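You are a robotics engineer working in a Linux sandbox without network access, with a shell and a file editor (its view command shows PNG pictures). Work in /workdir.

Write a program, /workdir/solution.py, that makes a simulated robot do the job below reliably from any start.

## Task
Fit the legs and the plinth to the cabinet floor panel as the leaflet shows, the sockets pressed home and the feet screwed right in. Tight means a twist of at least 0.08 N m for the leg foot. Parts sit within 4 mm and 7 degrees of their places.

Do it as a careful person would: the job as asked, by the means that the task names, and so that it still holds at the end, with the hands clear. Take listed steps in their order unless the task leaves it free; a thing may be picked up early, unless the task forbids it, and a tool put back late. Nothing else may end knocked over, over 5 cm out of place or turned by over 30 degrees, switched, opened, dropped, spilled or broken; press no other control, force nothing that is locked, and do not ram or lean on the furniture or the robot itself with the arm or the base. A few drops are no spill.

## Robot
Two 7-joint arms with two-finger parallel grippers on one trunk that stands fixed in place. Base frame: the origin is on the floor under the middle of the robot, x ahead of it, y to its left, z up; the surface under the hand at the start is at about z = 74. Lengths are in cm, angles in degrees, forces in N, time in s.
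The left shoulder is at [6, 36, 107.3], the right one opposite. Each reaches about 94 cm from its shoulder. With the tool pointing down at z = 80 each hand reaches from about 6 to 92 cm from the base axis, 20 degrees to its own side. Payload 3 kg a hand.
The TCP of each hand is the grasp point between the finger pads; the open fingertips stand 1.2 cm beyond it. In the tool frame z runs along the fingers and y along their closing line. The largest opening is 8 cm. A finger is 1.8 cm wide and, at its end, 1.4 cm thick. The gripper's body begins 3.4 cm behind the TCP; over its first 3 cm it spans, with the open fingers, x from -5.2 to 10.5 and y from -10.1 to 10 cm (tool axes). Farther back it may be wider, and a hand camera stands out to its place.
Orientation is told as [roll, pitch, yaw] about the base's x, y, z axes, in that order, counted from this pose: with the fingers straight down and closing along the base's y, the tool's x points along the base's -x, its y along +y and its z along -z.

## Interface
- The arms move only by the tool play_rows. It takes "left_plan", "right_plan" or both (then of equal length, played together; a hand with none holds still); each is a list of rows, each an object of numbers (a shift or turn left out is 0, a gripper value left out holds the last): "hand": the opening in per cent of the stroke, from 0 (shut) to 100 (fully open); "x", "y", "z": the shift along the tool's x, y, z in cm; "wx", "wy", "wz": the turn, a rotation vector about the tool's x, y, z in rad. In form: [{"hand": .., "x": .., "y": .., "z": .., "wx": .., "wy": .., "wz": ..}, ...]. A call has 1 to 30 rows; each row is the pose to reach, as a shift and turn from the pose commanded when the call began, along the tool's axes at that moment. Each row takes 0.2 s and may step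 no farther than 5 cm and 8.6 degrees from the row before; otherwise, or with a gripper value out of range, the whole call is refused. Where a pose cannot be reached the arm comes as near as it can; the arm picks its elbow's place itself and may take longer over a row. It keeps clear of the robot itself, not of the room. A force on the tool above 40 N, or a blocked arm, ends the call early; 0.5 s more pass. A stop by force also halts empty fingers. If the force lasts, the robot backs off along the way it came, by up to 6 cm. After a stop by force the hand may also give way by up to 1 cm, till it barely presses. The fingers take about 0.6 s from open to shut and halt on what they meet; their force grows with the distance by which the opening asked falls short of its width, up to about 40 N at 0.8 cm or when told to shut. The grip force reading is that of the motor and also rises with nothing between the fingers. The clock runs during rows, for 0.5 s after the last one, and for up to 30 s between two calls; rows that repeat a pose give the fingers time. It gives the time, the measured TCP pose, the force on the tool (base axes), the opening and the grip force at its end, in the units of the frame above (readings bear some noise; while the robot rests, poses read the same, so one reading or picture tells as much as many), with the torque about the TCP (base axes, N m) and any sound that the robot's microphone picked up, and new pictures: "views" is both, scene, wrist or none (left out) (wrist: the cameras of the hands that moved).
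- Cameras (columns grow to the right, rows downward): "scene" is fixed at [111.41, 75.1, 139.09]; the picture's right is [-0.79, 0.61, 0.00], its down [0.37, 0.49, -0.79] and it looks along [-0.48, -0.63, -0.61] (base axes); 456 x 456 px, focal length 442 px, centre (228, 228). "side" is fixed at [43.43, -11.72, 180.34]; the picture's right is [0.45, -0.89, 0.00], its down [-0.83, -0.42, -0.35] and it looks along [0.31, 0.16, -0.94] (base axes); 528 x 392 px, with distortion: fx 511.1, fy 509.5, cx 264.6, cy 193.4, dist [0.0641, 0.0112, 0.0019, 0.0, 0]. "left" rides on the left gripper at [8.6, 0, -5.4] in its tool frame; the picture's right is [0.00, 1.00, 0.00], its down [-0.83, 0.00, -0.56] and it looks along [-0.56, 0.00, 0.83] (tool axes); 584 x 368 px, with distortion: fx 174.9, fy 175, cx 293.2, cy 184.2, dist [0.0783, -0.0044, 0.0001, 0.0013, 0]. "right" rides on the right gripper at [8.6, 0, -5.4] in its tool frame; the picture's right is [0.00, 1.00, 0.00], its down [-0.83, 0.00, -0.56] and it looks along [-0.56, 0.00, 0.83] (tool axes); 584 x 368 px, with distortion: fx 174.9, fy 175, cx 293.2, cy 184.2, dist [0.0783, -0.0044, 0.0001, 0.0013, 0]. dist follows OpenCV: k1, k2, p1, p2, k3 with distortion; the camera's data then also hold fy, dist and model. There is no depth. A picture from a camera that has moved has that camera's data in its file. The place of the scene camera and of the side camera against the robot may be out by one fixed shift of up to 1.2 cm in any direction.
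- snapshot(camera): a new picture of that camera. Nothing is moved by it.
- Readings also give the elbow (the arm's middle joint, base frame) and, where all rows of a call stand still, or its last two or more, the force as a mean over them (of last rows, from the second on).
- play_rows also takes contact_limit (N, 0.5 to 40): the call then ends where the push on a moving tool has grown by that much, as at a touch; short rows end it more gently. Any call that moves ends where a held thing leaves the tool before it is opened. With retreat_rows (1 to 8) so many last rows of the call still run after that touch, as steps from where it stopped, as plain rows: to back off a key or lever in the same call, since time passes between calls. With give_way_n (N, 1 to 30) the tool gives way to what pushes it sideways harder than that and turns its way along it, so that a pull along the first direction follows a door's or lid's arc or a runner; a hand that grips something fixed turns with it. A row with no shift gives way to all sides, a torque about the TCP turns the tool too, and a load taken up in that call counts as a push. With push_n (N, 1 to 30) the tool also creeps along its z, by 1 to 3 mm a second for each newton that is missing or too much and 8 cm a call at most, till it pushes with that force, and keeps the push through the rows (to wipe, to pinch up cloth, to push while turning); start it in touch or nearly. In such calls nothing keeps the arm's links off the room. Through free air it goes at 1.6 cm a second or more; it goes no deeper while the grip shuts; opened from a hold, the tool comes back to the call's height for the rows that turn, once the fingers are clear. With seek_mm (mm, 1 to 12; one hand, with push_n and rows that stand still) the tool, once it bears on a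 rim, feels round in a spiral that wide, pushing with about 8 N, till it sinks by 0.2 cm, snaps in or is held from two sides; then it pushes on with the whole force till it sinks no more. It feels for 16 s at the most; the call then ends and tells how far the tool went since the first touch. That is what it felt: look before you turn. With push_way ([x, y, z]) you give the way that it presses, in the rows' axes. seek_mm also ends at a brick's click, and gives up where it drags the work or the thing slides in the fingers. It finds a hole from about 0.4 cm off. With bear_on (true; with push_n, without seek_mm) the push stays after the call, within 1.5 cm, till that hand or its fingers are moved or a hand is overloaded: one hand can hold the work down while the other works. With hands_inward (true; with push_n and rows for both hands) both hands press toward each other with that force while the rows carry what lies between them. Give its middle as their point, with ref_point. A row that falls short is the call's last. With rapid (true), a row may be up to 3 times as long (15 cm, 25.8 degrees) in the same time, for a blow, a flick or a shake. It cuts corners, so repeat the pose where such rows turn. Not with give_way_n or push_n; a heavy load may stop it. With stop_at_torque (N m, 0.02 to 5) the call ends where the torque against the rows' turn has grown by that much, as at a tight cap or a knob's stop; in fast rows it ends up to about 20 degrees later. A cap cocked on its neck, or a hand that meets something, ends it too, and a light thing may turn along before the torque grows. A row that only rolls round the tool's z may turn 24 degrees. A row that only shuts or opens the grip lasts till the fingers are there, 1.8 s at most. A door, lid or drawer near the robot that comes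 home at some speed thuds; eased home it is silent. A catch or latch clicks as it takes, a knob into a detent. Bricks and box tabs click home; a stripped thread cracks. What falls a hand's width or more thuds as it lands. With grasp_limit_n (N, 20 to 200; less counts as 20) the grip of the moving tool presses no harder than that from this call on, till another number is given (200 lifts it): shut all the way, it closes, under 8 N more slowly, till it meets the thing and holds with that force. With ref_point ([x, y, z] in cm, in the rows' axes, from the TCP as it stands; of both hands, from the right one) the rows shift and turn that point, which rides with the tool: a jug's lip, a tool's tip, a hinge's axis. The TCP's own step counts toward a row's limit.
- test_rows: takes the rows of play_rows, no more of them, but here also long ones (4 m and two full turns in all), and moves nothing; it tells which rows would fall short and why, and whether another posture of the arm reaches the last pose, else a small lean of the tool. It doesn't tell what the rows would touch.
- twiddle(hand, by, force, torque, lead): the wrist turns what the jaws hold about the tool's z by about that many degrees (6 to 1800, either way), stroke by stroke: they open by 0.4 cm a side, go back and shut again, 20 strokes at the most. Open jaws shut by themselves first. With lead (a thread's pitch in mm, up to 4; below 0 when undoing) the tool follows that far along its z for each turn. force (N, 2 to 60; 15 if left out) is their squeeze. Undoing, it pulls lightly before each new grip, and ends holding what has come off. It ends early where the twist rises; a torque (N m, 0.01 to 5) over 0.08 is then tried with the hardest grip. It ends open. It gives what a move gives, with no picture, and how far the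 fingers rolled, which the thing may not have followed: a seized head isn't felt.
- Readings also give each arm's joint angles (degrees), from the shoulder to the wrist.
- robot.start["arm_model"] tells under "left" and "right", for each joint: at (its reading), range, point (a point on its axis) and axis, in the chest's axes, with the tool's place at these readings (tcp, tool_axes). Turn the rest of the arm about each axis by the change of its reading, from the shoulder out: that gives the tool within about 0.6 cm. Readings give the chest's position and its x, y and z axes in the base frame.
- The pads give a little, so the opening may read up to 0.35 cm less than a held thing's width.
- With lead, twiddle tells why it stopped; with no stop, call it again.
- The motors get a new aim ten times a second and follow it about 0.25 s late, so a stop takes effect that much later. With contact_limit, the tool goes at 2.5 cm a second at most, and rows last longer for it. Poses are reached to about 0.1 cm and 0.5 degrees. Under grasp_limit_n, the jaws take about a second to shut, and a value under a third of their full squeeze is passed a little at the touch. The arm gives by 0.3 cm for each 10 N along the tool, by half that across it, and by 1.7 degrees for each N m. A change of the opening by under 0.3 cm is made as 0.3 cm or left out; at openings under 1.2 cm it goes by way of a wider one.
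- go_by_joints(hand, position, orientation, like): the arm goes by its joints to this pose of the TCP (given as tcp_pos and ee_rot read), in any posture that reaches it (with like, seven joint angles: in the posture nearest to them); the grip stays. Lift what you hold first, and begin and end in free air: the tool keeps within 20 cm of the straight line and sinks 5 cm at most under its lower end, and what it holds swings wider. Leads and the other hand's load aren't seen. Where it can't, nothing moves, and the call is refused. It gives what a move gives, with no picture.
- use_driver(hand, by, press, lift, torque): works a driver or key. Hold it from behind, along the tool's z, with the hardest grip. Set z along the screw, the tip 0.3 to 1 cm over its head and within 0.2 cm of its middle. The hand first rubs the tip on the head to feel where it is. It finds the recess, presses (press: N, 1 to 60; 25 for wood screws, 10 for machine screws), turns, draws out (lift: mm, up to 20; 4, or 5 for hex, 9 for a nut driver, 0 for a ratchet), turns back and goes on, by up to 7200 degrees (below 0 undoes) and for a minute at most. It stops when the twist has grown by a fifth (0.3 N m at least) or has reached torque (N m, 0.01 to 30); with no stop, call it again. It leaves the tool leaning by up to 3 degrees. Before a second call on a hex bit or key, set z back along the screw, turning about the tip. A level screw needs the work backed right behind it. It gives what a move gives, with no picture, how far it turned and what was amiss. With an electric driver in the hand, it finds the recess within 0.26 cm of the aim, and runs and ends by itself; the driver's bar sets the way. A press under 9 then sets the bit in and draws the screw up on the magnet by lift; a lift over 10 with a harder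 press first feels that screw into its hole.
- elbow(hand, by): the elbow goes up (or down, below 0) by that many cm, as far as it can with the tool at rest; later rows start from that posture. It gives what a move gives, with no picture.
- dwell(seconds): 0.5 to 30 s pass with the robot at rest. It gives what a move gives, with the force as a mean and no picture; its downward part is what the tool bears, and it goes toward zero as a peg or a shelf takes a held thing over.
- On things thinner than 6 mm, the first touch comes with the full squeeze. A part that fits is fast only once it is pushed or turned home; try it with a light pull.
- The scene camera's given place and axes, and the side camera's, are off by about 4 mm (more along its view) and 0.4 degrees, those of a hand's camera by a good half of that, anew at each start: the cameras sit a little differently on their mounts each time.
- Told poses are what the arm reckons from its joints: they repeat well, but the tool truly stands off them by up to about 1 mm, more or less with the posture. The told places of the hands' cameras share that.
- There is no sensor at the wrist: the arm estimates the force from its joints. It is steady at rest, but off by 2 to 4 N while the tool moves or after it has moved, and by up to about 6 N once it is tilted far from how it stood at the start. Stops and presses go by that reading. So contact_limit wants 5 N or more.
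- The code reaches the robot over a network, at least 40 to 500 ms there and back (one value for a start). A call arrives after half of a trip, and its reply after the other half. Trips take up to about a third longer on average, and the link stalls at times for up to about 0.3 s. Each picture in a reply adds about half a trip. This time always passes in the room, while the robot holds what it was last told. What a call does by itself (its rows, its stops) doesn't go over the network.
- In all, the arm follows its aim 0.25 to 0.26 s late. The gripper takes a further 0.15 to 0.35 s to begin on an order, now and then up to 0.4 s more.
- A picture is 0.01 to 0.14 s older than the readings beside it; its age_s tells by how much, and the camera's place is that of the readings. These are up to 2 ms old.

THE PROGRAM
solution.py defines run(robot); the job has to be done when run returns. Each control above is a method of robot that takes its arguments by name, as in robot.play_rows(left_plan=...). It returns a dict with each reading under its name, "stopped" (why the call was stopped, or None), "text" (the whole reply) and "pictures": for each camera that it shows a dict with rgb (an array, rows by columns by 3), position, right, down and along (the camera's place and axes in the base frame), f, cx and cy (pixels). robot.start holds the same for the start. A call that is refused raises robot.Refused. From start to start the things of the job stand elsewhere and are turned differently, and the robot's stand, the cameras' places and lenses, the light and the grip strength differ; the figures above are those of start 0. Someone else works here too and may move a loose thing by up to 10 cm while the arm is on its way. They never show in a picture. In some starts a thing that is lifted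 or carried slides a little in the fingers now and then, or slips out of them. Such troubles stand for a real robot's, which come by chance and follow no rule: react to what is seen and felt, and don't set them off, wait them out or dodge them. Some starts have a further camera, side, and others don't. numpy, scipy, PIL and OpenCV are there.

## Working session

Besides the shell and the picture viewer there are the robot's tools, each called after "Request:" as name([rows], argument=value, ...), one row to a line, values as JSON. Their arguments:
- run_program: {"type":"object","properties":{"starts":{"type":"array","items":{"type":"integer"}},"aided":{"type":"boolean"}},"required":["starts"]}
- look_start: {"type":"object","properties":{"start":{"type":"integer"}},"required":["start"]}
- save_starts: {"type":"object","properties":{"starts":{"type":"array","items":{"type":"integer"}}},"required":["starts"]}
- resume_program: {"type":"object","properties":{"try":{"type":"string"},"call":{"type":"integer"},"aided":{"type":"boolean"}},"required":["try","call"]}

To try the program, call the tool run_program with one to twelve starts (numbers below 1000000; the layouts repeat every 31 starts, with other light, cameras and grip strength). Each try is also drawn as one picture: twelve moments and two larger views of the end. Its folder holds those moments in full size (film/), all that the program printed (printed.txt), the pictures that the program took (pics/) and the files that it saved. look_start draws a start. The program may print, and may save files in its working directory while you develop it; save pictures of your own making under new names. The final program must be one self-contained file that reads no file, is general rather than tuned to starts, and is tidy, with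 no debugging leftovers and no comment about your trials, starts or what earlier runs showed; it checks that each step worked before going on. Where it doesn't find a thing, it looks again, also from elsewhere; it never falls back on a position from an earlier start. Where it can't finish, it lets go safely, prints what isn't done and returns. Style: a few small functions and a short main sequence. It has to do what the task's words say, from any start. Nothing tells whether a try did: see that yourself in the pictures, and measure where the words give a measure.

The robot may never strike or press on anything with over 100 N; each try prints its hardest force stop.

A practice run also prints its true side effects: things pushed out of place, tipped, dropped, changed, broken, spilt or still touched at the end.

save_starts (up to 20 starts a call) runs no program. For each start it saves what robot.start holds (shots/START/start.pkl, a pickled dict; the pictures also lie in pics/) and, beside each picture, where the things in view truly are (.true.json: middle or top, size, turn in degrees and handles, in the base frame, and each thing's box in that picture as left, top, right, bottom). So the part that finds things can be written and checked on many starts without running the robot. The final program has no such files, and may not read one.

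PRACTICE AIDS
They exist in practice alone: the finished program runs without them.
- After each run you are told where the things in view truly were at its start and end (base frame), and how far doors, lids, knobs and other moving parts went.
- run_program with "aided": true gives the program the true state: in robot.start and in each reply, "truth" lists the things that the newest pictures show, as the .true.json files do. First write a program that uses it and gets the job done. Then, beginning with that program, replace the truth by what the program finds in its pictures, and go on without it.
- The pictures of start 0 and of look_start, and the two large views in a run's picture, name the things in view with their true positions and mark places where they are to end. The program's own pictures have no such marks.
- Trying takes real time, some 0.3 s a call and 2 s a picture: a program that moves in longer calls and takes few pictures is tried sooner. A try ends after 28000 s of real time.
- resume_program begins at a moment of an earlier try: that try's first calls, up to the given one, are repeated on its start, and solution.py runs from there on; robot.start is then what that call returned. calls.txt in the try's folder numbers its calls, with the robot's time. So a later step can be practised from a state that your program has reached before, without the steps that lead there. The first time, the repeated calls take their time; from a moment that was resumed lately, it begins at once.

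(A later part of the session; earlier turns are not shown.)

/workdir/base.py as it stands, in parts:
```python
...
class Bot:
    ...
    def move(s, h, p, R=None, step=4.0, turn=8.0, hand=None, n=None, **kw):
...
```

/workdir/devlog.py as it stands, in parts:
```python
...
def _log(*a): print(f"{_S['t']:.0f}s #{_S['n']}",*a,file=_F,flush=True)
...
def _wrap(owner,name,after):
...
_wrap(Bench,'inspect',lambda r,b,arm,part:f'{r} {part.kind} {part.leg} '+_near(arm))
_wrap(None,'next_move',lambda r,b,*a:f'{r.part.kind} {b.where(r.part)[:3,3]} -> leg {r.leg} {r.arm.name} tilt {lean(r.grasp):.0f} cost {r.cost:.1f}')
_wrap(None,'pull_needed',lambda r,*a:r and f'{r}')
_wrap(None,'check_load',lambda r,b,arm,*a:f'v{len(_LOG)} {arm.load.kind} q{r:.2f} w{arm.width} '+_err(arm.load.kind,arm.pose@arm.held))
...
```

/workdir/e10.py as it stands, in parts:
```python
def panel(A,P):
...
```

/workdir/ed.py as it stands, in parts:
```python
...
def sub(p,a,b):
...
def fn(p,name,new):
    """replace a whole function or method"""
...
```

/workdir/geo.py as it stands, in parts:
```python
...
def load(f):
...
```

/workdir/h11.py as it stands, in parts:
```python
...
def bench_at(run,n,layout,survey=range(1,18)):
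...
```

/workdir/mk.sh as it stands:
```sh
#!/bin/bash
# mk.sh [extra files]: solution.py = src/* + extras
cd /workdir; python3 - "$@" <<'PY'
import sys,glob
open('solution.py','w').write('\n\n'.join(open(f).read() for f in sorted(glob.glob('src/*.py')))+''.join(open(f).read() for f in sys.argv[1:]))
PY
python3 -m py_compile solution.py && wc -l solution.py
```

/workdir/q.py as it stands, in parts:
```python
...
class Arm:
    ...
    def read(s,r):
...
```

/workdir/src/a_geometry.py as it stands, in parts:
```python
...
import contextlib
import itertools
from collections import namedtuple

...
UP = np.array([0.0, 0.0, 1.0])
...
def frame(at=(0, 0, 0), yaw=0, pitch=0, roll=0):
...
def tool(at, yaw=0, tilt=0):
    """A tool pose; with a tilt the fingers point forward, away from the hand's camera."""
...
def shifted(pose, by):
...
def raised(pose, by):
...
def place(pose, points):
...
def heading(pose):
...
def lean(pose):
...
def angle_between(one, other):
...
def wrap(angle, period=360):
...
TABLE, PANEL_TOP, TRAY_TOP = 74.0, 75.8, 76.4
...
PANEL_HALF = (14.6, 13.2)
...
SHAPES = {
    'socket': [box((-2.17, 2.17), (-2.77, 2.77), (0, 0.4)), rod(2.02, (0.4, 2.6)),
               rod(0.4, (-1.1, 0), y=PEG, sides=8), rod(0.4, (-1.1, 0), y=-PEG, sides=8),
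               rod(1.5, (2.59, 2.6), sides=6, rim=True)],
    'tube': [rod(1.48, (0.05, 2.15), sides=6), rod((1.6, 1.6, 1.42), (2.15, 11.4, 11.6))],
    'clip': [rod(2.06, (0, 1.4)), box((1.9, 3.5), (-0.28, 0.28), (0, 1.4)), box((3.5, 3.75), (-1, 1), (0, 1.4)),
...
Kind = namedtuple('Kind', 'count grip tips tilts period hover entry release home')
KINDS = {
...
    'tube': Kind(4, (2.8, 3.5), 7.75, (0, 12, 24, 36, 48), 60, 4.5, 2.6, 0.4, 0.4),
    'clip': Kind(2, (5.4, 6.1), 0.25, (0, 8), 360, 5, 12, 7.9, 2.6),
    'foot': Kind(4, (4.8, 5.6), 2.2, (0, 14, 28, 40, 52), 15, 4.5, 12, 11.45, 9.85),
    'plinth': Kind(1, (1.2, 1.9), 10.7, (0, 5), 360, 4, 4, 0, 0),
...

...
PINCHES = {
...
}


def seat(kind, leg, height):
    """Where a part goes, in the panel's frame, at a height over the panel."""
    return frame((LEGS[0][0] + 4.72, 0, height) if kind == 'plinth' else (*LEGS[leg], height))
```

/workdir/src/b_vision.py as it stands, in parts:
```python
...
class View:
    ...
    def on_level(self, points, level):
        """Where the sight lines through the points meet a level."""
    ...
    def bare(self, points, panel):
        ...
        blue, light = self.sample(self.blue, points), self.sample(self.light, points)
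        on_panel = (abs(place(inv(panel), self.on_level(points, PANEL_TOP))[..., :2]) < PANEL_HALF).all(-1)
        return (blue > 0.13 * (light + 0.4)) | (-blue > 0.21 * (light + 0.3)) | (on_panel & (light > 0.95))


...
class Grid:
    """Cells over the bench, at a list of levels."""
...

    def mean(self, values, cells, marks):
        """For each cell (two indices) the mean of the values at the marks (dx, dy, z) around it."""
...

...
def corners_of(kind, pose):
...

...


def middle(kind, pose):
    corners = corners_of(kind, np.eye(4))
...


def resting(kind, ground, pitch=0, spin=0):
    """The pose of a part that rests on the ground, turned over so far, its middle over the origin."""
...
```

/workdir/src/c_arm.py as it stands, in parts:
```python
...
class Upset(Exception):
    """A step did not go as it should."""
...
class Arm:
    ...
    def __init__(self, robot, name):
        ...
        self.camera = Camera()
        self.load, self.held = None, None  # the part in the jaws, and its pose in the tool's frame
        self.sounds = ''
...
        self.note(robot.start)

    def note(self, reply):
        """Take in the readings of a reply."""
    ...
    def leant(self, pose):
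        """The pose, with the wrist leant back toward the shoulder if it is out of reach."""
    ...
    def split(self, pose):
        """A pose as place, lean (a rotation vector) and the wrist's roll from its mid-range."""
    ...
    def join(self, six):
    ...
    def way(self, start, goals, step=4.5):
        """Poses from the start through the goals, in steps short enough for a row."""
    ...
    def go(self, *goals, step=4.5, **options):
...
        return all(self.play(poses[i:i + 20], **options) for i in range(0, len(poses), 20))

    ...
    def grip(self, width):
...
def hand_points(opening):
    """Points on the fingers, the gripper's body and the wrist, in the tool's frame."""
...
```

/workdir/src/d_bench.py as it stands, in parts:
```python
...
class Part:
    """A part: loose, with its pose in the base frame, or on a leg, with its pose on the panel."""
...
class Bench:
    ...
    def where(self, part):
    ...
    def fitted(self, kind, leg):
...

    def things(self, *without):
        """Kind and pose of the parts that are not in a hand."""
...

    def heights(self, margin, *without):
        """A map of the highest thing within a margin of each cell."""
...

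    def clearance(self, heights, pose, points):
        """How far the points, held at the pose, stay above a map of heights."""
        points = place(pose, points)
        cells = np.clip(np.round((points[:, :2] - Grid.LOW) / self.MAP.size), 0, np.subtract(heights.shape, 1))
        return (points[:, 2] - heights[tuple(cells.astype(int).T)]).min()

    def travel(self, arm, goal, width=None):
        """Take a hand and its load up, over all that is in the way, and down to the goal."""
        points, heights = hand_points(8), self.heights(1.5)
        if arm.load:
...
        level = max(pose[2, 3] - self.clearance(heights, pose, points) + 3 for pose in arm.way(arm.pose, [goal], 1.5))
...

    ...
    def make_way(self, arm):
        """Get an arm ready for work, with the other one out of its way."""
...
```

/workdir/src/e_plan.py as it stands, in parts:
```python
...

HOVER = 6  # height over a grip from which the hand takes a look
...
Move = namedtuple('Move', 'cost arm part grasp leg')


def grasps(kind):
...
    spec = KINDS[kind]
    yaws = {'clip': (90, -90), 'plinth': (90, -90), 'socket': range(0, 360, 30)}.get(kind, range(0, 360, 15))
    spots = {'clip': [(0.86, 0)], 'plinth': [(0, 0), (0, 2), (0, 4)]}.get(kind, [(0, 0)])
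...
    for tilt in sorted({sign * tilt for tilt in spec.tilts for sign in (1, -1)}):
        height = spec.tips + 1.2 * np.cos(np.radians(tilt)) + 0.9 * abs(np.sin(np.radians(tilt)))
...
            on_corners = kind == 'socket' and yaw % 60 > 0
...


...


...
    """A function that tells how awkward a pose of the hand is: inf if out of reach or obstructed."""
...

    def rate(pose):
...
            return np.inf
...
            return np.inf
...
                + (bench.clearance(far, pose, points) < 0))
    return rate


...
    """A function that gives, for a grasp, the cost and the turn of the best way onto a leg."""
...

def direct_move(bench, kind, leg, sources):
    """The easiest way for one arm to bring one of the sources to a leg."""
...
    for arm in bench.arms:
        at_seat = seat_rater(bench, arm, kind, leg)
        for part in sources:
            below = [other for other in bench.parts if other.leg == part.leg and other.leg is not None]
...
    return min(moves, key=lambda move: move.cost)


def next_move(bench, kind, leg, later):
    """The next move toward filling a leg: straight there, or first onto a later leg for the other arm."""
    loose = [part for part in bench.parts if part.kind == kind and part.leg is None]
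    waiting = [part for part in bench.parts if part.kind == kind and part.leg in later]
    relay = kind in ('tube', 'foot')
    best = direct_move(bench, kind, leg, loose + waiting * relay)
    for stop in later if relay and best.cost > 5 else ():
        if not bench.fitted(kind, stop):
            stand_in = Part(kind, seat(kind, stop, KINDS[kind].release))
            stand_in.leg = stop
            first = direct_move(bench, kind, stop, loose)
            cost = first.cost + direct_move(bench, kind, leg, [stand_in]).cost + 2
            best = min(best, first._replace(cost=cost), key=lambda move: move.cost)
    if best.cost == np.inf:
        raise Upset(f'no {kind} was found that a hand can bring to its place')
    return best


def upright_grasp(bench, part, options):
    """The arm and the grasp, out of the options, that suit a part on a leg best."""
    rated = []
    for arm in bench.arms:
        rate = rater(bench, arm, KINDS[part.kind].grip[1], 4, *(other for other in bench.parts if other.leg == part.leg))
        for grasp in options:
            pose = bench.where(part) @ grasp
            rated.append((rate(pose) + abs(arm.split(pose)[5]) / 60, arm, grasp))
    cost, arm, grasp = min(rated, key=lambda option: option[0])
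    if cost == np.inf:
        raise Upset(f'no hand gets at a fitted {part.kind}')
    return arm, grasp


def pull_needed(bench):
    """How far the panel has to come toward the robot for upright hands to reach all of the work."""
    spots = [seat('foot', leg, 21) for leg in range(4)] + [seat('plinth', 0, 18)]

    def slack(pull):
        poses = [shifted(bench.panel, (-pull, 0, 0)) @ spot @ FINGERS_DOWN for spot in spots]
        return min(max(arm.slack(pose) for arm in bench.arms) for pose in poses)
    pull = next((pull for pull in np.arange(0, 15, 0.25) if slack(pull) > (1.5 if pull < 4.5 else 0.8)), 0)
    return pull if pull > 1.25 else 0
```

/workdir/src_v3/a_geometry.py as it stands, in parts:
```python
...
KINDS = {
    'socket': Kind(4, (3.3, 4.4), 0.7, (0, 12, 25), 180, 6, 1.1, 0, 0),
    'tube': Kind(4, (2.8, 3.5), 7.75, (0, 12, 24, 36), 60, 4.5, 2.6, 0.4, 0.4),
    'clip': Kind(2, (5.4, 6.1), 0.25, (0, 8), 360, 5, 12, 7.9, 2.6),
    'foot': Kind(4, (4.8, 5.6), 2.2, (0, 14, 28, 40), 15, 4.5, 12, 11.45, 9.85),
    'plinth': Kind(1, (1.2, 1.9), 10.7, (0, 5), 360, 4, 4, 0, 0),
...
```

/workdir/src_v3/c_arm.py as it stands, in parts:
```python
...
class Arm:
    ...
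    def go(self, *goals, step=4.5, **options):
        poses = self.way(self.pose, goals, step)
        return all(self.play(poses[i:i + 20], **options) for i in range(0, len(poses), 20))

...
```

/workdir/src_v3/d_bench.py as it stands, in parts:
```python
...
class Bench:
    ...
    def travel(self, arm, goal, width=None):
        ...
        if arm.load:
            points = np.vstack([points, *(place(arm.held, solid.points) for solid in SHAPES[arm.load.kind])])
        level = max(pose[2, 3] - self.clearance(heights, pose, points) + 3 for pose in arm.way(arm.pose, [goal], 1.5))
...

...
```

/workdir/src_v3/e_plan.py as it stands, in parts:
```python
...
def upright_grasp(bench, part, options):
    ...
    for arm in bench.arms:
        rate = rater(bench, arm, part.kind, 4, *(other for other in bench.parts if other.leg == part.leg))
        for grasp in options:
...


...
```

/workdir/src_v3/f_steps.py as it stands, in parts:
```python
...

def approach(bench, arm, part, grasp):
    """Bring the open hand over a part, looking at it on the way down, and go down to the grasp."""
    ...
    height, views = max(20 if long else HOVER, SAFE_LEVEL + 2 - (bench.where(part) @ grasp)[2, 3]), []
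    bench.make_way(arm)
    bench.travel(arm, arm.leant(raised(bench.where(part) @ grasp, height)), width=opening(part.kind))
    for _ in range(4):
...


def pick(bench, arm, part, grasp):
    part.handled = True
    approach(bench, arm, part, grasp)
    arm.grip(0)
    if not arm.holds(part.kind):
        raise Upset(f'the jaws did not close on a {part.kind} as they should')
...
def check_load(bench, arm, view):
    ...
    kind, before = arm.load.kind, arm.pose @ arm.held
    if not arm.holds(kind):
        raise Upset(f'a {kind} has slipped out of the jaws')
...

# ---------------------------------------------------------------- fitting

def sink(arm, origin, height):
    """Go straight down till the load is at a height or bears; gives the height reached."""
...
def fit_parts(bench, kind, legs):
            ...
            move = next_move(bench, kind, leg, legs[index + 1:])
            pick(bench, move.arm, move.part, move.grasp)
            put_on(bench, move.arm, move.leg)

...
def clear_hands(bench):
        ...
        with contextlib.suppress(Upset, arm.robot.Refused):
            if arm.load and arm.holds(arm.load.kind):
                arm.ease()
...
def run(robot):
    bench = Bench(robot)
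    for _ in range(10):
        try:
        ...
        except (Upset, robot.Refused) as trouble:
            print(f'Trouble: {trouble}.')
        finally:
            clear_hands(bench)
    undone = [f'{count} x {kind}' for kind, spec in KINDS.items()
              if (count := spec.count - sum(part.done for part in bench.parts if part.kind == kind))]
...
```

View /workdir/o.png

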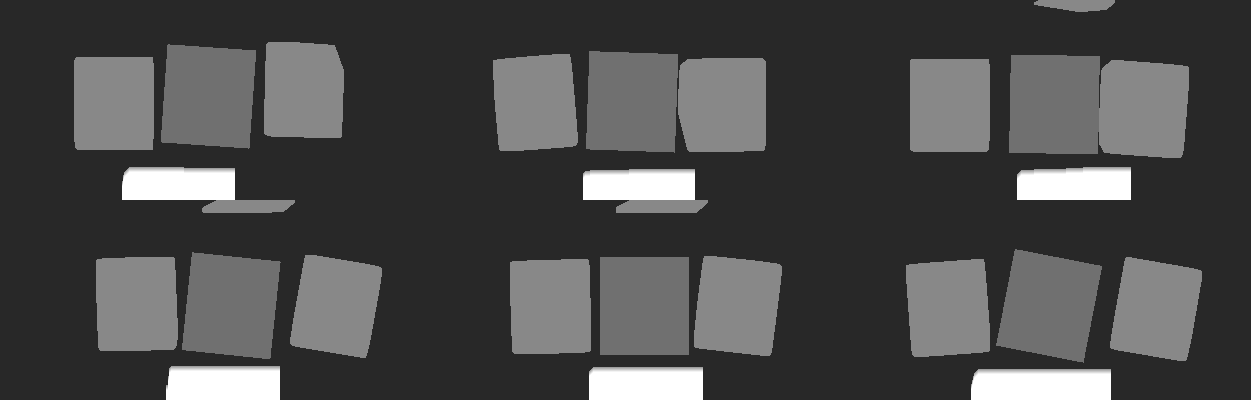

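```bash
cd /workdir; grep -n "def map_ground" -A13 src/d_bench.py | head -16; python3 - <<'E'
from ed import *
# kinds
sub(g,"'socket': Kind(4, (3.3, 4.4), 0.7, (0, 12, 25), 180, 6, 1.1, 0, 0),","'socket': Kind(4, (3.3, 4.4), 0.7, (0, 12, 25, 38), 180, 6, 1.1, 0, 0),")
sub(g,"(0, 12, 24, 36), 60,","(0, 12, 24, 36, 48), 60,")
sub(g,"(0, 14, 28, 40), 15,","(0, 14, 28, 40, 52), 15,")
sub(g,'''

def seat(kind, leg, height):''','''
# Lines across a part along which it can be pinched from any side: height, width and headings.
PINCHES = {
    'socket': [(0.5, 5.6, (0, 180)), (0.5, 4.4, (90, 270)), (1.7, 4.2, range(30, 360, 60))],
    'tube': [(5.8, 3.2, range(0, 360, 20))],
    'clip': [(0.7, 4.2, (0, 180))],
    'foot': [(2.85, 5.3, range(0, 360, 30)), (0.8, 2.0, range(0, 360, 30))],
    'plinth': [],
}


def seat(kind, leg, height):''')
s=open(e).read()
i=s.index('def grasps(kind)'); j=s.index('def direct_move')
s=s[:i]+'''def grasps(kind):
    """The ways to hold a part for fitting: tool poses in its frame, each with what speaks against it."""
    spec = KINDS[kind]
    yaws = {'clip': (90, -90), 'plinth': (90, -90), 'socket': range(0, 360, 30)}.get(kind, range(0, 360, 15))
    spots = {'clip': [(0.86, 0)], 'plinth': [(0, 0), (0, 2), (0, 4)]}.get(kind, [(0, 0)])
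    backs = {'socket': (0, 0.4, 0.8), 'foot': (0, 0.4, 0.8), 'clip': (0, 0.3)}.get(kind, [0])
    for tilt in sorted({sign * tilt for tilt in spec.tilts for sign in (1, -1)}):
        height = spec.tips + 1.2 * np.cos(np.radians(tilt)) + 0.9 * abs(np.sin(np.radians(tilt)))
        for yaw, (x, y), back in itertools.product(yaws, spots, backs):
            on_corners = kind == 'socket' and yaw % 60 > 0
            yield tool((x, y, height), yaw, tilt) @ frame(-back * UP), y / 3 + on_corners + 4 * back


def pinches(kind, height, width, yaws):
    """The ways to merely pick a part up by a line across it, with nothing wider between the pads."""
    for yaw, tilt, back in itertools.product(yaws, range(0, 360, 15), (0, 0.5, 1)):
        grasp = tool(height * UP, yaw, tilt) @ frame(-back * UP)
        x, y, z = place(inv(grasp), points_of(kind)).T
        if z.min() > -3.2 and abs(y[(abs(x) < 1) & (z < 1.3)]).max(initial=0) < width / 2 + 0.1:
            yield grasp, 4 * back


def rater(bench, arm, width, rise, *without):
    """A function that tells how awkward a pose of the hand is: inf if out of reach or obstructed."""
    points, near, far = hand_points(width + ROOM), bench.heights(0.3, *without), bench.heights(1.2, *without)

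    def rate(pose):
        if pose[2, 2] > -np.cos(np.radians(55)) or bench.clearance(near, pose, points) < 0.05:
            return np.inf
        slack, roll = min(arm.slack(pose), arm.slack(raised(pose, rise))), arm.split(pose)[5]
        if slack < 0.1 or abs(roll) > 161:
            return np.inf
        strain = max(1.5 - slack, 0) + max(abs(roll) - 145, 0) / 10 + 5 * (lean(pose) > 33 and abs(roll) > 90)
        failed = sum(norm((pose - bad)[:2, 3]) < 5 and angle_between(pose, bad) < 25 for bad in arm.mishaps)
        return ((lean(pose) / 20) ** 2 + ((roll - 45 * arm.side) / 150) ** 2 + strain + 3 * failed
                + (bench.clearance(far, pose, points) < 0))
    return rate


def seat_rater(bench, arm, kind, leg):
    """A function that gives, for a grasp, the cost and the turn of the best way onto a leg."""
    spec = KINDS[kind]
    below = [part for part in bench.parts if part.leg == leg and kind != 'plinth']
    rate = rater(bench, arm, spec.grip[1], spec.entry - spec.release + spec.hover, *below)
    seats = {turn: bench.panel @ seat(kind, leg, spec.release) @ frame(yaw=turn) for turn in range(0, 360, spec.period)}
    known = {}

    def cost(pose):
        key = pose.round(2).tobytes()
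        return known[key] if key in known else known.setdefault(key, rate(pose))
    return lambda grasp: min((cost(at @ grasp), turn) for turn, at in seats.items())


'''+s[j:]
open(e,'w').write(s)
sub(e,"HOVER = 6  # height over a grip from which the hand takes a look\n","HOVER = 6  # height over a grip from which the hand takes a look\nROOM = 1.1  # how much wider than a part the jaws open\n")
fn(e,'direct_move','''
def direct_move(bench, kind, leg, sources):
    """The easiest way for one arm to bring one of the sources to a leg."""
    moves, options = [Move(np.inf, None, None, None, leg)], list(grasps(kind))
    for arm in bench.arms:
        at_seat = seat_rater(bench, arm, kind, leg)
        for part in sources:
            below = [other for other in bench.parts if other.leg == part.leg and other.leg is not None]
            rate, pose = rater(bench, arm, KINDS[kind].grip[1], HOVER, part, *below), bench.where(part)
            costs = ((grasp, cost + rate(pose @ grasp)) for grasp, cost in options)
            moves += [Move(cost + at_seat(grasp)[0], arm, part, grasp, leg) for grasp, cost in costs if cost < np.inf]
    return min(moves, key=lambda move: move.cost)
''')
sub(e,"rate = rater(bench, arm, part.kind, 4, *(other","rate = rater(bench, arm, KINDS[part.kind].grip[1], 4, *(other")
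sub(v,'''def middle(kind, pose):''','''def points_of(kind):
    return np.vstack([solid.points for solid in SHAPES[kind]])


def middle(kind, pose):''')
sub(b,"points = np.vstack([points, *(place(arm.held, solid.points) for solid in SHAPES[arm.load.kind])])","points = np.vstack([points, place(arm.held, points_of(arm.load.kind))])")
sub(c,"        self.sounds = ''\n","        self.sounds = ''\n        self.goal, self.mishaps = None, []  # where the hand was last sent, and where steps went wrong\n")
sub(c,"        poses = self.way(self.pose, goals, step)\n        return all","        poses, self.goal = self.way(self.pose, goals, step), goals[-1]\n        return all")
E
grep -n "opening" src/*.py
```

```text
205:    def map_ground(self, views):
206-        """Map the table, the trays on it, and the slope of whatever stands behind them."""
207-        cells = self.MAP.points[..., 0, :]
208-        blue = np.array([view.sample(view.blue / (view.light + 0.4), cells) for view in views])
209-        seen_past = (blue > -0.1) & [view.bare(cells, self.panel) for view in views]
210-        trays = np.uint8(ndimage.binary_opening((blue < -0.2).any(0) & ~seen_past.any(0), np.ones((3, 3))))
211-        for outline in cv2.findContours(trays, cv2.RETR_EXTERNAL, cv2.CHAIN_APPROX_SIMPLE)[0]:
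212-            cv2.fillConvexPoly(trays, cv2.convexHull(outline), int(cv2.contourArea(outline) > 200))
213-        behind = (carve(views, self.panel, self.MAP)[..., 0] > 0) & (cells[..., 0] > 80)
214-        slope = 1.8 * self.MAP.size * ndimage.binary_opening(behind, np.ones((15, 45))).cumsum(0)
215-        self.ground = np.float32(np.where(trays + slope > 0, TRAY_TOP + slope, TABLE))
src/c_arm.py:144:def hand_points(opening):
src/c_arm.py:146:    fingers = [(x, side * (opening / 2 + out * (1.4 + 0.33 * (1.2 - z))), z) for x in (-0.9, 0, 0.9)
src/d_bench.py:210:        trays = np.uint8(ndimage.binary_opening((blue < -0.2).any(0) & ~seen_past.any(0), np.ones((3, 3))))
src/d_bench.py:214:        slope = 1.8 * self.MAP.size * ndimage.binary_opening(behind, np.ones((15, 45))).cumsum(0)
src/f_steps.py:8:    bench.travel(arm, arm.leant(raised(bench.where(part) @ grasp, height)), width=opening(part.kind))
src/f_steps.py:112:    """Feel round for the opening with the load on its rim; gives the height reached."""
```

```bash
cd /workdir; python3 - <<'E'
from ed import *
s=open(g).read(); i=s.index('# Lines across a part'); j=s.index('def seat(')
open(g,'w').write(s[:i]+'''# Lines across a part along which it can be pinched from any side: height, grip and headings.
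PINCHES = {
    'socket': [(0.5, (5, 5.8), (0, 180)), (0.5, (3.8, 4.6), (90, 270)), (1.7, (3.3, 4.4), range(30, 360, 60))],
    'tube': [(5.8, (2.8, 3.5), range(0, 360, 20))],
    'clip': [(0.7, (3.6, 4.4), (0, 180))],
    'foot': [(2.85, (4.8, 5.6), range(0, 360, 30)), (0.8, (1.5, 2.2), range(0, 360, 30))],
    'plinth': [],
}


'''+s[j:])
fn(e,'pinches','''
def pinches(kind, height, width, yaws):
    """The ways to merely pick a part up by a line across it, with nothing wider between the pads."""
    for yaw, tilt, back in itertools.product(yaws, range(0, 360, 15), (0, 0.5, 1)):
        grasp = tool(height * UP, yaw, tilt) @ frame(-back * UP)
        x, y, z = place(inv(grasp), points_of(kind)).T
        if z.min() > -3.2 and abs(y[(abs(x) < 1) & (z < 1.3)]).max(initial=0) < width / 2:
            yield grasp, 4 * back
''')
fn(e,'next_move','''
def next_move(bench, kind, leg, later):
    """The next move toward filling a leg: straight there, or first onto a later leg for the other arm."""
    loose, waiting = bench.loose(kind), [part for part in bench.parts if part.kind == kind and part.leg in later]
    relay = kind in ('tube', 'foot')
    best = direct_move(bench, kind, leg, loose + waiting * relay)
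    for stop in later if relay and best.cost > 5 else ():
        if not bench.fitted(kind, stop):
            stand_in = Part(kind, seat(kind, stop, KINDS[kind].release))
            stand_in.leg = stop
            first = direct_move(bench, kind, stop, loose)
            cost = first.cost + direct_move(bench, kind, leg, [stand_in]).cost + 2
            best = min(best, first._replace(cost=cost), key=lambda move: move.cost)
    return best


def landing(bench, part, grasp, rate):
    """The cost and the pose of the best way to set a pinched part down, level and as upright as may be."""
    options = [(np.inf, None)]
    for spot, tilt in itertools.product(bench.free_spots(part), range(-50, 51, 5)):
        lying = tool((0, 0, 0), 0, tilt) @ inv(grasp)
        lying = shifted(lying, [*-middle(part.kind, lying)[:2], -corners_of(part.kind, lying)[:, 2].min()])
        over = np.degrees(np.arccos(np.clip(lying[2, 2], -1, 1)))
        if over < 91 and (part.kind != 'tube' or abs(wrap(over, 90)) < 1):
            poses = [frame(spot, yaw) @ lying for yaw in range(0, 360, 45)]
            options += [(rate(pose @ grasp) + (over / 20) ** 2 + 2 * pose[0, 2], pose) for pose in poses]
    return min(options, key=lambda option: option[0])


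def turning_move(bench, kind):
    """The best way to pinch a part that lies badly and to set it down better."""
    moves = []
    for arm, part, (height, grip, yaws) in itertools.product(bench.arms, bench.loose(kind), PINCHES[kind]):
        rate = rater(bench, arm, grip[1], HOVER, part)
        options = [(cost + rate(part.pose @ grasp), grasp) for grasp, cost in pinches(kind, height, grip[1], yaws)]
        for cost, grasp in sorted(options, key=lambda option: option[0])[:12]:
            if cost < np.inf:
                more, pose = landing(bench, part, grasp, rate)
                moves.append((cost + more, arm, part, grasp, grip, pose))
    cost, *move = min(moves, key=lambda move: move[0], default=[np.inf])
    if cost == np.inf:
        raise Upset(f'no {kind} was found that a hand can bring to its place')
    return move
''')
sub(b,'''    def things(self, *without):''','''    def loose(self, kind):
        """The loose parts of a kind; if some lie on the panel, where they are in the way, only those."""
        loose = [part for part in self.parts if (part.kind, part.leg) == (kind, None)]
        return [part for part in loose if over_panel(self.panel, part.pose[:3, 3])] or loose

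    def things(self, *without):''')
sub(b,'''    def clearance(self, heights, pose, points):
        """How far the points, held at the pose, stay above a map of heights."""
        points = place(pose, points)
        cells = np.clip(np.round((points[:, :2] - Grid.LOW) / self.MAP.size), 0, np.subtract(heights.shape, 1))
        return (points[:, 2] - heights[tuple(cells.astype(int).T)]).min()
''','''    def clearance(self, heights, pose, points):
        """How far the points, held at the pose, stay above a map of heights."""
        points = place(pose, points)
        return (points[:, 2] - heights[self.MAP.cells(points)]).min()

    def free_spots(self, part):
        """Level places with room for a part, on the panel and the trays. A clip does not show on the panel."""
        spots = place(self.panel, np.array([(-1, y, 0) for y in (0, 25, -25, 30, -30)]))[part.kind == 'clip':]
        spots[:, 2] = self.heights(0, part)[self.MAP.cells(spots)]
        return spots[self.heights(4.5, part)[self.MAP.cells(spots)] < spots[:, 2] + 0.1]
''')
sub(v,'''    def mean(self, values, cells, marks):''','''    def cells(self, points):
        """The indices of the cells under the points."""
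        steps = np.round((points[:, :2] - self.LOW) / self.size).astype(int)
        return tuple(np.clip(steps, 0, np.subtract(self.points.shape[:2], 1)).T)

    def mean(self, values, cells, marks):''')
sub(v,"        on_panel = (abs(place(inv(panel), self.on_level(points, PANEL_TOP))[..., :2]) < PANEL_HALF).all(-1)\n","        on_panel = over_panel(panel, self.on_level(points, PANEL_TOP))\n")
sub(g,'''def seat(kind, leg, height):''','''def over_panel(panel, points):
    return (abs(place(inv(panel), points)[..., :2]) < PANEL_HALF).all(-1)


def seat(kind, leg, height):''')
# arm
sub(c,"        self.load, self.held = None, None  # the part in the jaws, and its pose in the tool's frame\n","        self.load, self.held = None, None  # the part in the jaws, and its pose in the tool's frame\n        self.widths = (0, 0)  # between which the jaws stand while they hold it\n")
fn(c,'holds','''
    def holds(self):
        return self.widths[0] < self.width < self.widths[1]
''')
sub(f,"def approach(bench, arm, part, grasp):","def approach(bench, arm, part, grasp, grip=None):")
sub(f,"    bench.make_way(arm)\n    bench.travel(arm, arm.leant(raised(bench.where(part) @ grasp, height)), width=opening(part.kind))",
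"    arm.widths = grip or KINDS[part.kind].grip\n    bench.make_way(arm)\n    bench.travel(arm, arm.leant(raised(bench.where(part) @ grasp, height)), width=arm.widths[1] + ROOM)")
sub(f,"def pick(bench, arm, part, grasp):\n    part.handled = True\n    approach(bench, arm, part, grasp)","def pick(bench, arm, part, grasp, grip=None):\n    part.handled = True\n    approach(bench, arm, part, grasp, grip)")
sub(f,"arm.holds(part.kind)","arm.holds()"); sub(f,"arm.holds(kind)","arm.holds()"); sub(f,"arm.holds(arm.load.kind)","arm.holds()")
sub(f,'''

# ---------------------------------------------------------------- fitting''','''

def turn_over(bench, kind):
    """Take a part that no hand can fit as it lies, and set it down more upright on a free spot."""
    arm, part, grasp, grip, pose = turning_move(bench, kind)
    pick(bench, arm, part, grasp, grip)
    part.pose = pose
    put_back(bench, arm)


# ---------------------------------------------------------------- fitting''')
sub(f,'''            pick(bench, move.arm, move.part, move.grasp)
''','''            if move.cost == np.inf:
                turn_over(bench, kind)
                raise Upset(f'a {kind} lay badly and had to be turned over')
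            pick(bench, move.arm, move.part, move.grasp)
''')
sub(f,'''            print(f'Trouble: {trouble}.')
''','''            print(f'Trouble: {trouble}.')
            for arm in bench.arms:
                arm.mishaps.append(arm.goal)
''')
sub(c,"self.goal, self.mishaps = None, []","self.goal, self.mishaps = self.rest, []")
sub(f,"for _ in range(10):","for _ in range(12):")
sub(d,"""lambda r,b,*a:f'{r.part.kind}""","""lambda r,b,*a:'none' if r.cost==np.inf else f'{r.part.kind}""")
sub(d,"_wrap(None,'pull_needed'","_wrap(None,'turning_move',lambda r,b,*a:f'{r[0].name} pick lean {lean(r[1].pose@r[2]):.0f} grip {r[3]} to {r[4][:3,3]} over {lean(r[4]):.0f} lean {lean(r[4]@r[2]):.0f}')\n_wrap(None,'pull_needed'")
E
cat > h15.py <<'E'
"""planning rehearsal on random fallen poses"""
from h11 import *
import multiprocessing as mp
def job(a):
    run,n,lay,kind,seed,count=a
    B,d=bench_at(run,n,lay); rng=np.random.default_rng(seed); out=[]
    legs=[l for l in LEAFLET[kind] if not B.fitted(kind,l)]
    for p in [p for p in B.parts if p.kind==kind and p.leg is None]: B.parts.remove(p)
    H=B.heights(0); H3=B.heights(3.2)
    while len(out)<count:
        at=B.panel[:3,3]+(rng.uniform(-12,12),rng.uniform(-35,35),0); c=B.MAP.cells(at[None])
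        if H3[c][0]>H[c][0]+.1: continue
        pitch,spin={'socket':[(30,0),(25,90),(118,0),(122,90),(180,0)],'foot':[(55,0),(180,0)],'tube':[(90,0),(90,20)],'clip':[(0,0),(25,90)]}[kind][len(out)%{'socket':5}.get(kind,2)]
        q=Part(kind,frame(at*(1,1,0),rng.uniform(0,360))@resting(kind,H[c][0],pitch,spin)); B.parts.append(q)
        t0=time.time(); m=next_move(B,kind,legs[0],legs[1:]); r=f'{kind} {pitch},{spin} at{at[:2].round()} yaw{heading(q.pose):.0f} '
        if m.cost<np.inf: r+=f'direct {m.cost:.1f} pick {lean(q.pose@m.grasp):.0f} seat {lean(m.grasp):.0f}'
        else:
            try:
                arm,part,grasp,grip,pose=turning_move(B,kind); r+=f'turn pick {lean(q.pose@grasp):.0f} land {lean(pose@grasp):.0f} over {lean(pose):.0f} w{grip[1]} y{pose[1,3]:.0f}'
            except Upset: r+='NONE'
        out.append(r+f' {time.time()-t0:.0f}s'); B.parts.remove(q)
    return '\n'.join(out)
if __name__=='__main__':
    B,d=bench_at('024_start12',80,12); t0=time.time(); m=next_move(B,'foot',3,()); print(m.cost,lean(m.grasp),time.time()-t0)
    with mp.Pool(2) as p:
        for r in p.imap(job,[('024_start12',24,12,'socket',1,15),('024_start12',80,12,'foot',2,6),('024_start12',46,12,'tube',3,6),('024_start12',57,12,'clip',4,4)]): print(r,flush=True)
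E
ls runs/024_start12 | tr '\n' ' ' | sed 's/.pkl//g' | cut -c 300-1600; time python3 h15.py
```

```text
m v017_look_from v018_approach v019_approach v020_line_up v021_inspect v022_approach v023_approach v024_look_from v025_look_from v026_approach v027_approach v028_line_up v029_inspect v030_approach v031_approach v032_line_up v033_inspect v034_approach v035_approach v036_line_up v037_inspect v038_approach v039_approach v040_line_up v041_look_from v042_look_from v043_look_from v044_line_up v045_inspect v046_approach v047_approach v048_line_up v049_line_up v050_inspect v051_approach v052_approach v053_line_up v054_line_up v055_inspect v056_approach v057_approach v058_line_up v059_line_up v060_inspect v061_approach v062_approach v063_line_up v064_inspect v065_approach v066_approach v067_line_up v068_inspect v069_approach v070_approach v071_line_up v072_inspect v073_approach v074_approach v075_line_up v076_inspect v077_approach v078_approach v079_line_up v080_inspect v081_look_from v082_look_from v083_look_from v084_look_from v085_look_from v086_look_from v087_look_from v088_look_from v089_look_from v090_look_from v091_look_from v092_look_from v093_look_from v094_look_from v095_look_from v096_look_from v097_look_from v098_look_from v099_look_from v100_look_from v101_look_from v102_look_from v103_look_from v104_look_from v105_look_from v106_look_from v107_look_from v108_look_from v109_lo
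6.451148610675871 39.99999999999999 0.09469246864318848
socket 30,0 at[67. 39.] yaw52 NONE 0s
socket 25,90 at[78. -6.] yaw-118 direct 1.3 pick 16 seat 12 0s
socket 118,0 at[75.  1.] yaw18 turn pick 28 land 45 over 45 w5.8 y-17 1s
socket 122,90 at[55. 25.] yaw-76 turn pick 32 land 45 over 45 w4.4 y33 2s
socket 180,0 at[63. 28.] yaw-71 turn pick 45 land 45 over 90 w4.4 y-17 1s
socket 30,0 at[ 64. -13.] yaw94 direct 1.5 pick 18 seat 12 0s
socket 25,90 at[66. 41.] yaw76 NONE 0s
socket 118,0 at[72. 10.] yaw-80 turn pick 28 land 35 over 55 w5.8 y33 1s
socket 122,90 at[59. 40.] yaw-84 NONE 0s
socket 180,0 at[58. 16.] yaw100 turn pick 45 land 50 over 85 w4.4 y-17 1s
socket 30,0 at[70. 37.] yaw14 NONE 0s
socket 25,90 at[67.  5.] yaw112 direct 1.3 pick 16 seat 12 0s
socket 118,0 at[70. 32.] yaw33 turn pick 28 land 35 over 55 w5.8 y33 1s
socket 122,90 at[61. 31.] yaw-87 turn pick 32 land 45 over 45 w4.4 y33 1s
socket 180,0 at[67. 25.] yaw-127 turn pick 45 land 50 over 85 w5.8 y-17 1s
foot 55,0 at[ 74. -21.] yaw-144 direct 3.8 pick 27 seat 28 0s
foot 180,0 at[ 72. -14.] yaw-160 NONE 1s
foot 55,0 at[ 68. -17.] yaw156 direct 4.0 pick 29 seat 28 0s
foot 180,0 at[70. 40.] yaw66 NONE 0s
foot 55,0 at[ 64. -15.] yaw125 direct 4.3 pick 27 seat 28 0s
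foot 180,0 at[67. 35.] yaw99 NONE 0s
tube 90,0 at[ 66. -16.] yaw-96 direct 16.8 pick 42 seat 48 0s
tube 90,20 at[57. -0.] yaw-84 direct 12.1 pick 42 seat 48 0s
tube 90,0 at[65. 14.] yaw-94 NONE 1s
tube 90,20 at[ 61. -27.] yaw80 turn pick 0 land 0 over 90 w3.5 y-17 1s
tube 90,0 at[61. -6.] yaw-39 turn pick 0 land 0 over 90 w3.5 y-17 1s
tube 90,20 at[68.  5.] yaw8 turn pick 0 land 0 over 90 w3.5 y-17 1s
clip 0,0 at[77.  8.] yaw-9 NONE 0s
clip 25,90 at[63. 29.] yaw153 direct 1.3 pick 17 seat 8 0s
clip 0,0 at[76.  6.] yaw155 NONE 0s
clip 25,90 at[73. 41.] yaw-137 NONE 0s
real	0m10.313s
user	0m17.778s
sys	0m0.577s
```

```bash
cd /workdir; python3 - <<'E'
from ed import *
s=open(g).read(); i=s.index('# Lines across a part'); j=s.index('def over_panel(')
open(g,'w').write(s[:i].rstrip('\n')+'\n\n\n'+s[j:])
fn(e,'pinches','''
def pinches(part):
    """The ways to merely pick a part up as it lies: tool poses in its frame, their cost and their width."""
    points = points_of(part.kind)
    centre = place(part.pose, points.mean(0))
    for yaw, tilt, back in itertools.product(range(0, 360, 10), range(-50, 51, 10), (0, 0.5, 1)):
        grasp = inv(part.pose) @ tool(centre, yaw, tilt) @ frame(-back * UP)
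        _, across, along = place(inv(grasp), points).T
        line, width = abs(grasp[:3, 1]), 2 * abs(across).max()
        askew = line[2] + line[:2].min() * (part.kind in ('socket', 'clip'))
        if along.min() > -3.2 and width < 7.4:
            yield grasp, 15 * askew + 4 * back, np.ceil(2 * width) / 2
''')
fn(e,'landing','''
def landing(part, grasp, spots, rate):
    """The cost and the pose of the best way to set a pinched part down, as upright as may be."""
    options = [(np.inf, None)]
    for tilt in range(-50, 51, 10):
        lying = tool((0, 0, 0), 0, tilt) @ inv(grasp)
        lying = shifted(lying, [*-middle(part.kind, lying)[:2], -corners_of(part.kind, lying)[:, 2].min()])
        over = np.degrees(np.arccos(np.clip(lying[2, 2], -1, 1)))
        if part.kind != 'tube' or abs(wrap(over, 90)) < 3:
            poses = [frame(spot, yaw) @ lying for spot in spots for yaw in range(0, 360, 45)]
            options += [(rate(pose @ grasp) + (over / 20) ** 2 + 2 * pose[0, 2], pose) for pose in poses]
    return min(options, key=lambda option: option[0])
''')
fn(e,'turning_move','''
def turning_move(bench, kind):
    """The best way to pinch a part that lies badly and to set it down better."""
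    moves = []
    for arm, part in itertools.product(bench.arms, bench.loose(kind)):
        rate = functools.cache(functools.partial(rater, bench, arm, rise=HOVER, without=[part]))
        options = [(cost + rate(width)(part.pose @ grasp), grasp, width) for grasp, cost, width in pinches(part)]
        spots = bench.free_spots(part)[:1]
        for cost, grasp, width in sorted(options, key=lambda option: option[0])[:40]:
            if cost < np.inf:
                more, pose = landing(part, grasp, spots, rate(width))
                moves.append((cost + more, arm, part, grasp, (0.5, width), pose))
    cost, *move = min(moves, key=lambda move: move[0], default=[np.inf])
    if cost == np.inf:
        raise Upset(f'no {kind} was found that a hand can bring to its place')
    return move
''')
sub(g,"import itertools\n","import functools\nimport itertools\n")
sub(e,"def rater(bench, arm, width, rise, *without):","def rater(bench, arm, width, rise, without):")
sub(e,"spec.entry - spec.release + spec.hover, *below)","spec.entry - spec.release + spec.hover, below)")
sub(e,"HOVER, part, *below)","HOVER, [part, *below])")
sub(e,"4, *(other for other in bench.parts if other.leg == part.leg))","4, [other for other in bench.parts if other.leg == part.leg])")
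fn(b,'free_spots','''
    def free_spots(self, part):
        """Level places with room for a part: on the panel while it is bare of tubes, and on the trays."""
        crowded = any(other.kind == 'tube' and other.leg is not None for other in self.parts)
        spots = place(self.panel, np.array([(-1, y, 0) for y in (0, 27, 31, -27, -31)]))[int(crowded):]
        spots[:, 2] = self.heights(0, part)[self.MAP.cells(spots)]
        return spots[self.heights(4.5, part)[self.MAP.cells(spots)] < spots[:, 2] + 0.1]
''')
sub(e,"bench.free_spots(part)[:1]","bench.free_spots(part)[:2]")
sub(e,"(over / 20) ** 2 + 2 * pose[0, 2], pose) for pose in poses]","(over / 20) ** 2 + 2 * pose[0, 2] + abs(pose[1, 3] - spots[0, 1]) / 8, pose)\n                        for pose in poses]")
E
sed -i "s/over {lean(pose):.0f} w/over {np.degrees(np.arccos(pose[2,2])):.0f} askew {np.degrees(np.arcsin(abs(grasp[2,1]))):.0f} w/" h15.py; time python3 h15.py | grep -v direct
```

```text
6.451148610675871 39.99999999999999 0.10117602348327637
socket 30,0 at[67. 39.] yaw52 turn pick 20 land 20 over 30 askew 14 w7.5 y8 1s
socket 118,0 at[75.  1.] yaw18 turn pick 40 land 30 over 48 askew 2 w6.0 y8 2s
socket 122,90 at[55. 25.] yaw-76 turn pick 40 land 30 over 52 askew 3 w5.0 y7 2s
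socket 180,0 at[63. 28.] yaw-71 turn pick 20 land 50 over 110 askew 0 w6.0 y7 2s
socket 25,90 at[66. 41.] yaw76 NONE 0s
socket 118,0 at[72. 10.] yaw-80 turn pick 20 land 30 over 68 askew 0 w6.0 y8 2s
socket 122,90 at[59. 40.] yaw-84 turn pick 30 land 30 over 81 askew 43 w6.5 y8 1s
socket 180,0 at[58. 16.] yaw100 turn pick 30 land 50 over 100 askew 0 w4.5 y7 2s
socket 30,0 at[70. 37.] yaw14 turn pick 10 land 10 over 30 askew 30 w5.5 y8 1s
socket 118,0 at[70. 32.] yaw33 turn pick 30 land 30 over 58 askew 3 w6.0 y8 1s
socket 122,90 at[61. 31.] yaw-87 turn pick 30 land 30 over 62 askew 3 w5.0 y8 2s
socket 180,0 at[67. 25.] yaw-127 turn pick 20 land 50 over 110 askew 0 w5.0 y7 2s
foot 180,0 at[ 72. -14.] yaw-160 turn pick 50 land 30 over 100 askew 0 w5.5 y37 1s
foot 180,0 at[70. 40.] yaw66 turn pick 20 land 50 over 110 askew 0 w5.5 y33 0s
foot 180,0 at[67. 35.] yaw99 turn pick 20 land 50 over 110 askew 0 w5.5 y33 1s
tube 90,0 at[65. 14.] yaw-94 turn pick 20 land 20 over 90 askew 16 w6.0 y40 1s
tube 90,20 at[ 61. -27.] yaw80 turn pick 20 land 20 over 90 askew 0 w3.5 y33 1s
tube 90,0 at[61. -6.] yaw-39 turn pick 0 land 0 over 90 askew 1 w3.5 y29 1s
tube 90,20 at[68.  5.] yaw8 turn pick 0 land 0 over 90 askew 18 w7.0 y36 1s
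clip 0,0 at[77.  8.] yaw-9 NONE 0s
clip 0,0 at[76.  6.] yaw155 NONE 0s
clip 25,90 at[73. 41.] yaw-137 turn pick 30 land 20 over 33 askew 17 w6.0 y35 0s
real	0m18.879s
user	0m27.913s
sys	0m0.448s
```

```bash
cd /workdir; sed -i 's|(over / 20) \*\* 2|(over / 15) ** 2|' src/e_plan.py; cat > xe.py <<'E'


# ---- dev: let sockets go during the carry, then recover with the normal program; sockets only
_rng=None; _drops=[3]; _line_up=line_up
for _k in ('tube','clip','foot','plinth'): LEAFLET.pop(_k)
def line_up(bench,arm,leg):
    global _rng
    _rng=_rng or np.random.default_rng(int(abs(bench.panel[0,3])*1000))
    if _drops[0] and arm.load.pose[2,2]>.999 and arm.load.pose[2,3]>76.3:
        _drops[0]-=1; kind=arm.load.kind
        turn=seat_rater(bench,arm,kind,leg)(inv(arm.held))[1]
        goal=arm.leant(raised(bench.panel@seat(kind,leg,0)@frame(yaw=turn)@inv(arm.held),KINDS[kind].entry+KINDS[kind].hover))
        real=arm.play; st={'n':0}
        def play(poses,width=None,**o):
            rows=arm.rows(poses,0); st['n']+=1
            if st['n']==1:
                k=int(_rng.integers(0,max(len(poses)-1,1))); _log('drop',k,len(poses),poses[k][:3,3])
                for r in rows[arm.name+'_plan'][k:k+4]: r['hand']=(arm.width+1)/.08
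            arm.note(arm.robot.play_rows(**rows)); return True
        arm.play=play; bench.travel(arm,goal); del arm.play; arm.grip(0)
    return _line_up(bench,arm,leg)
E
./mk.sh devlog.py xe.py
```

```text
1458 solution.py
```

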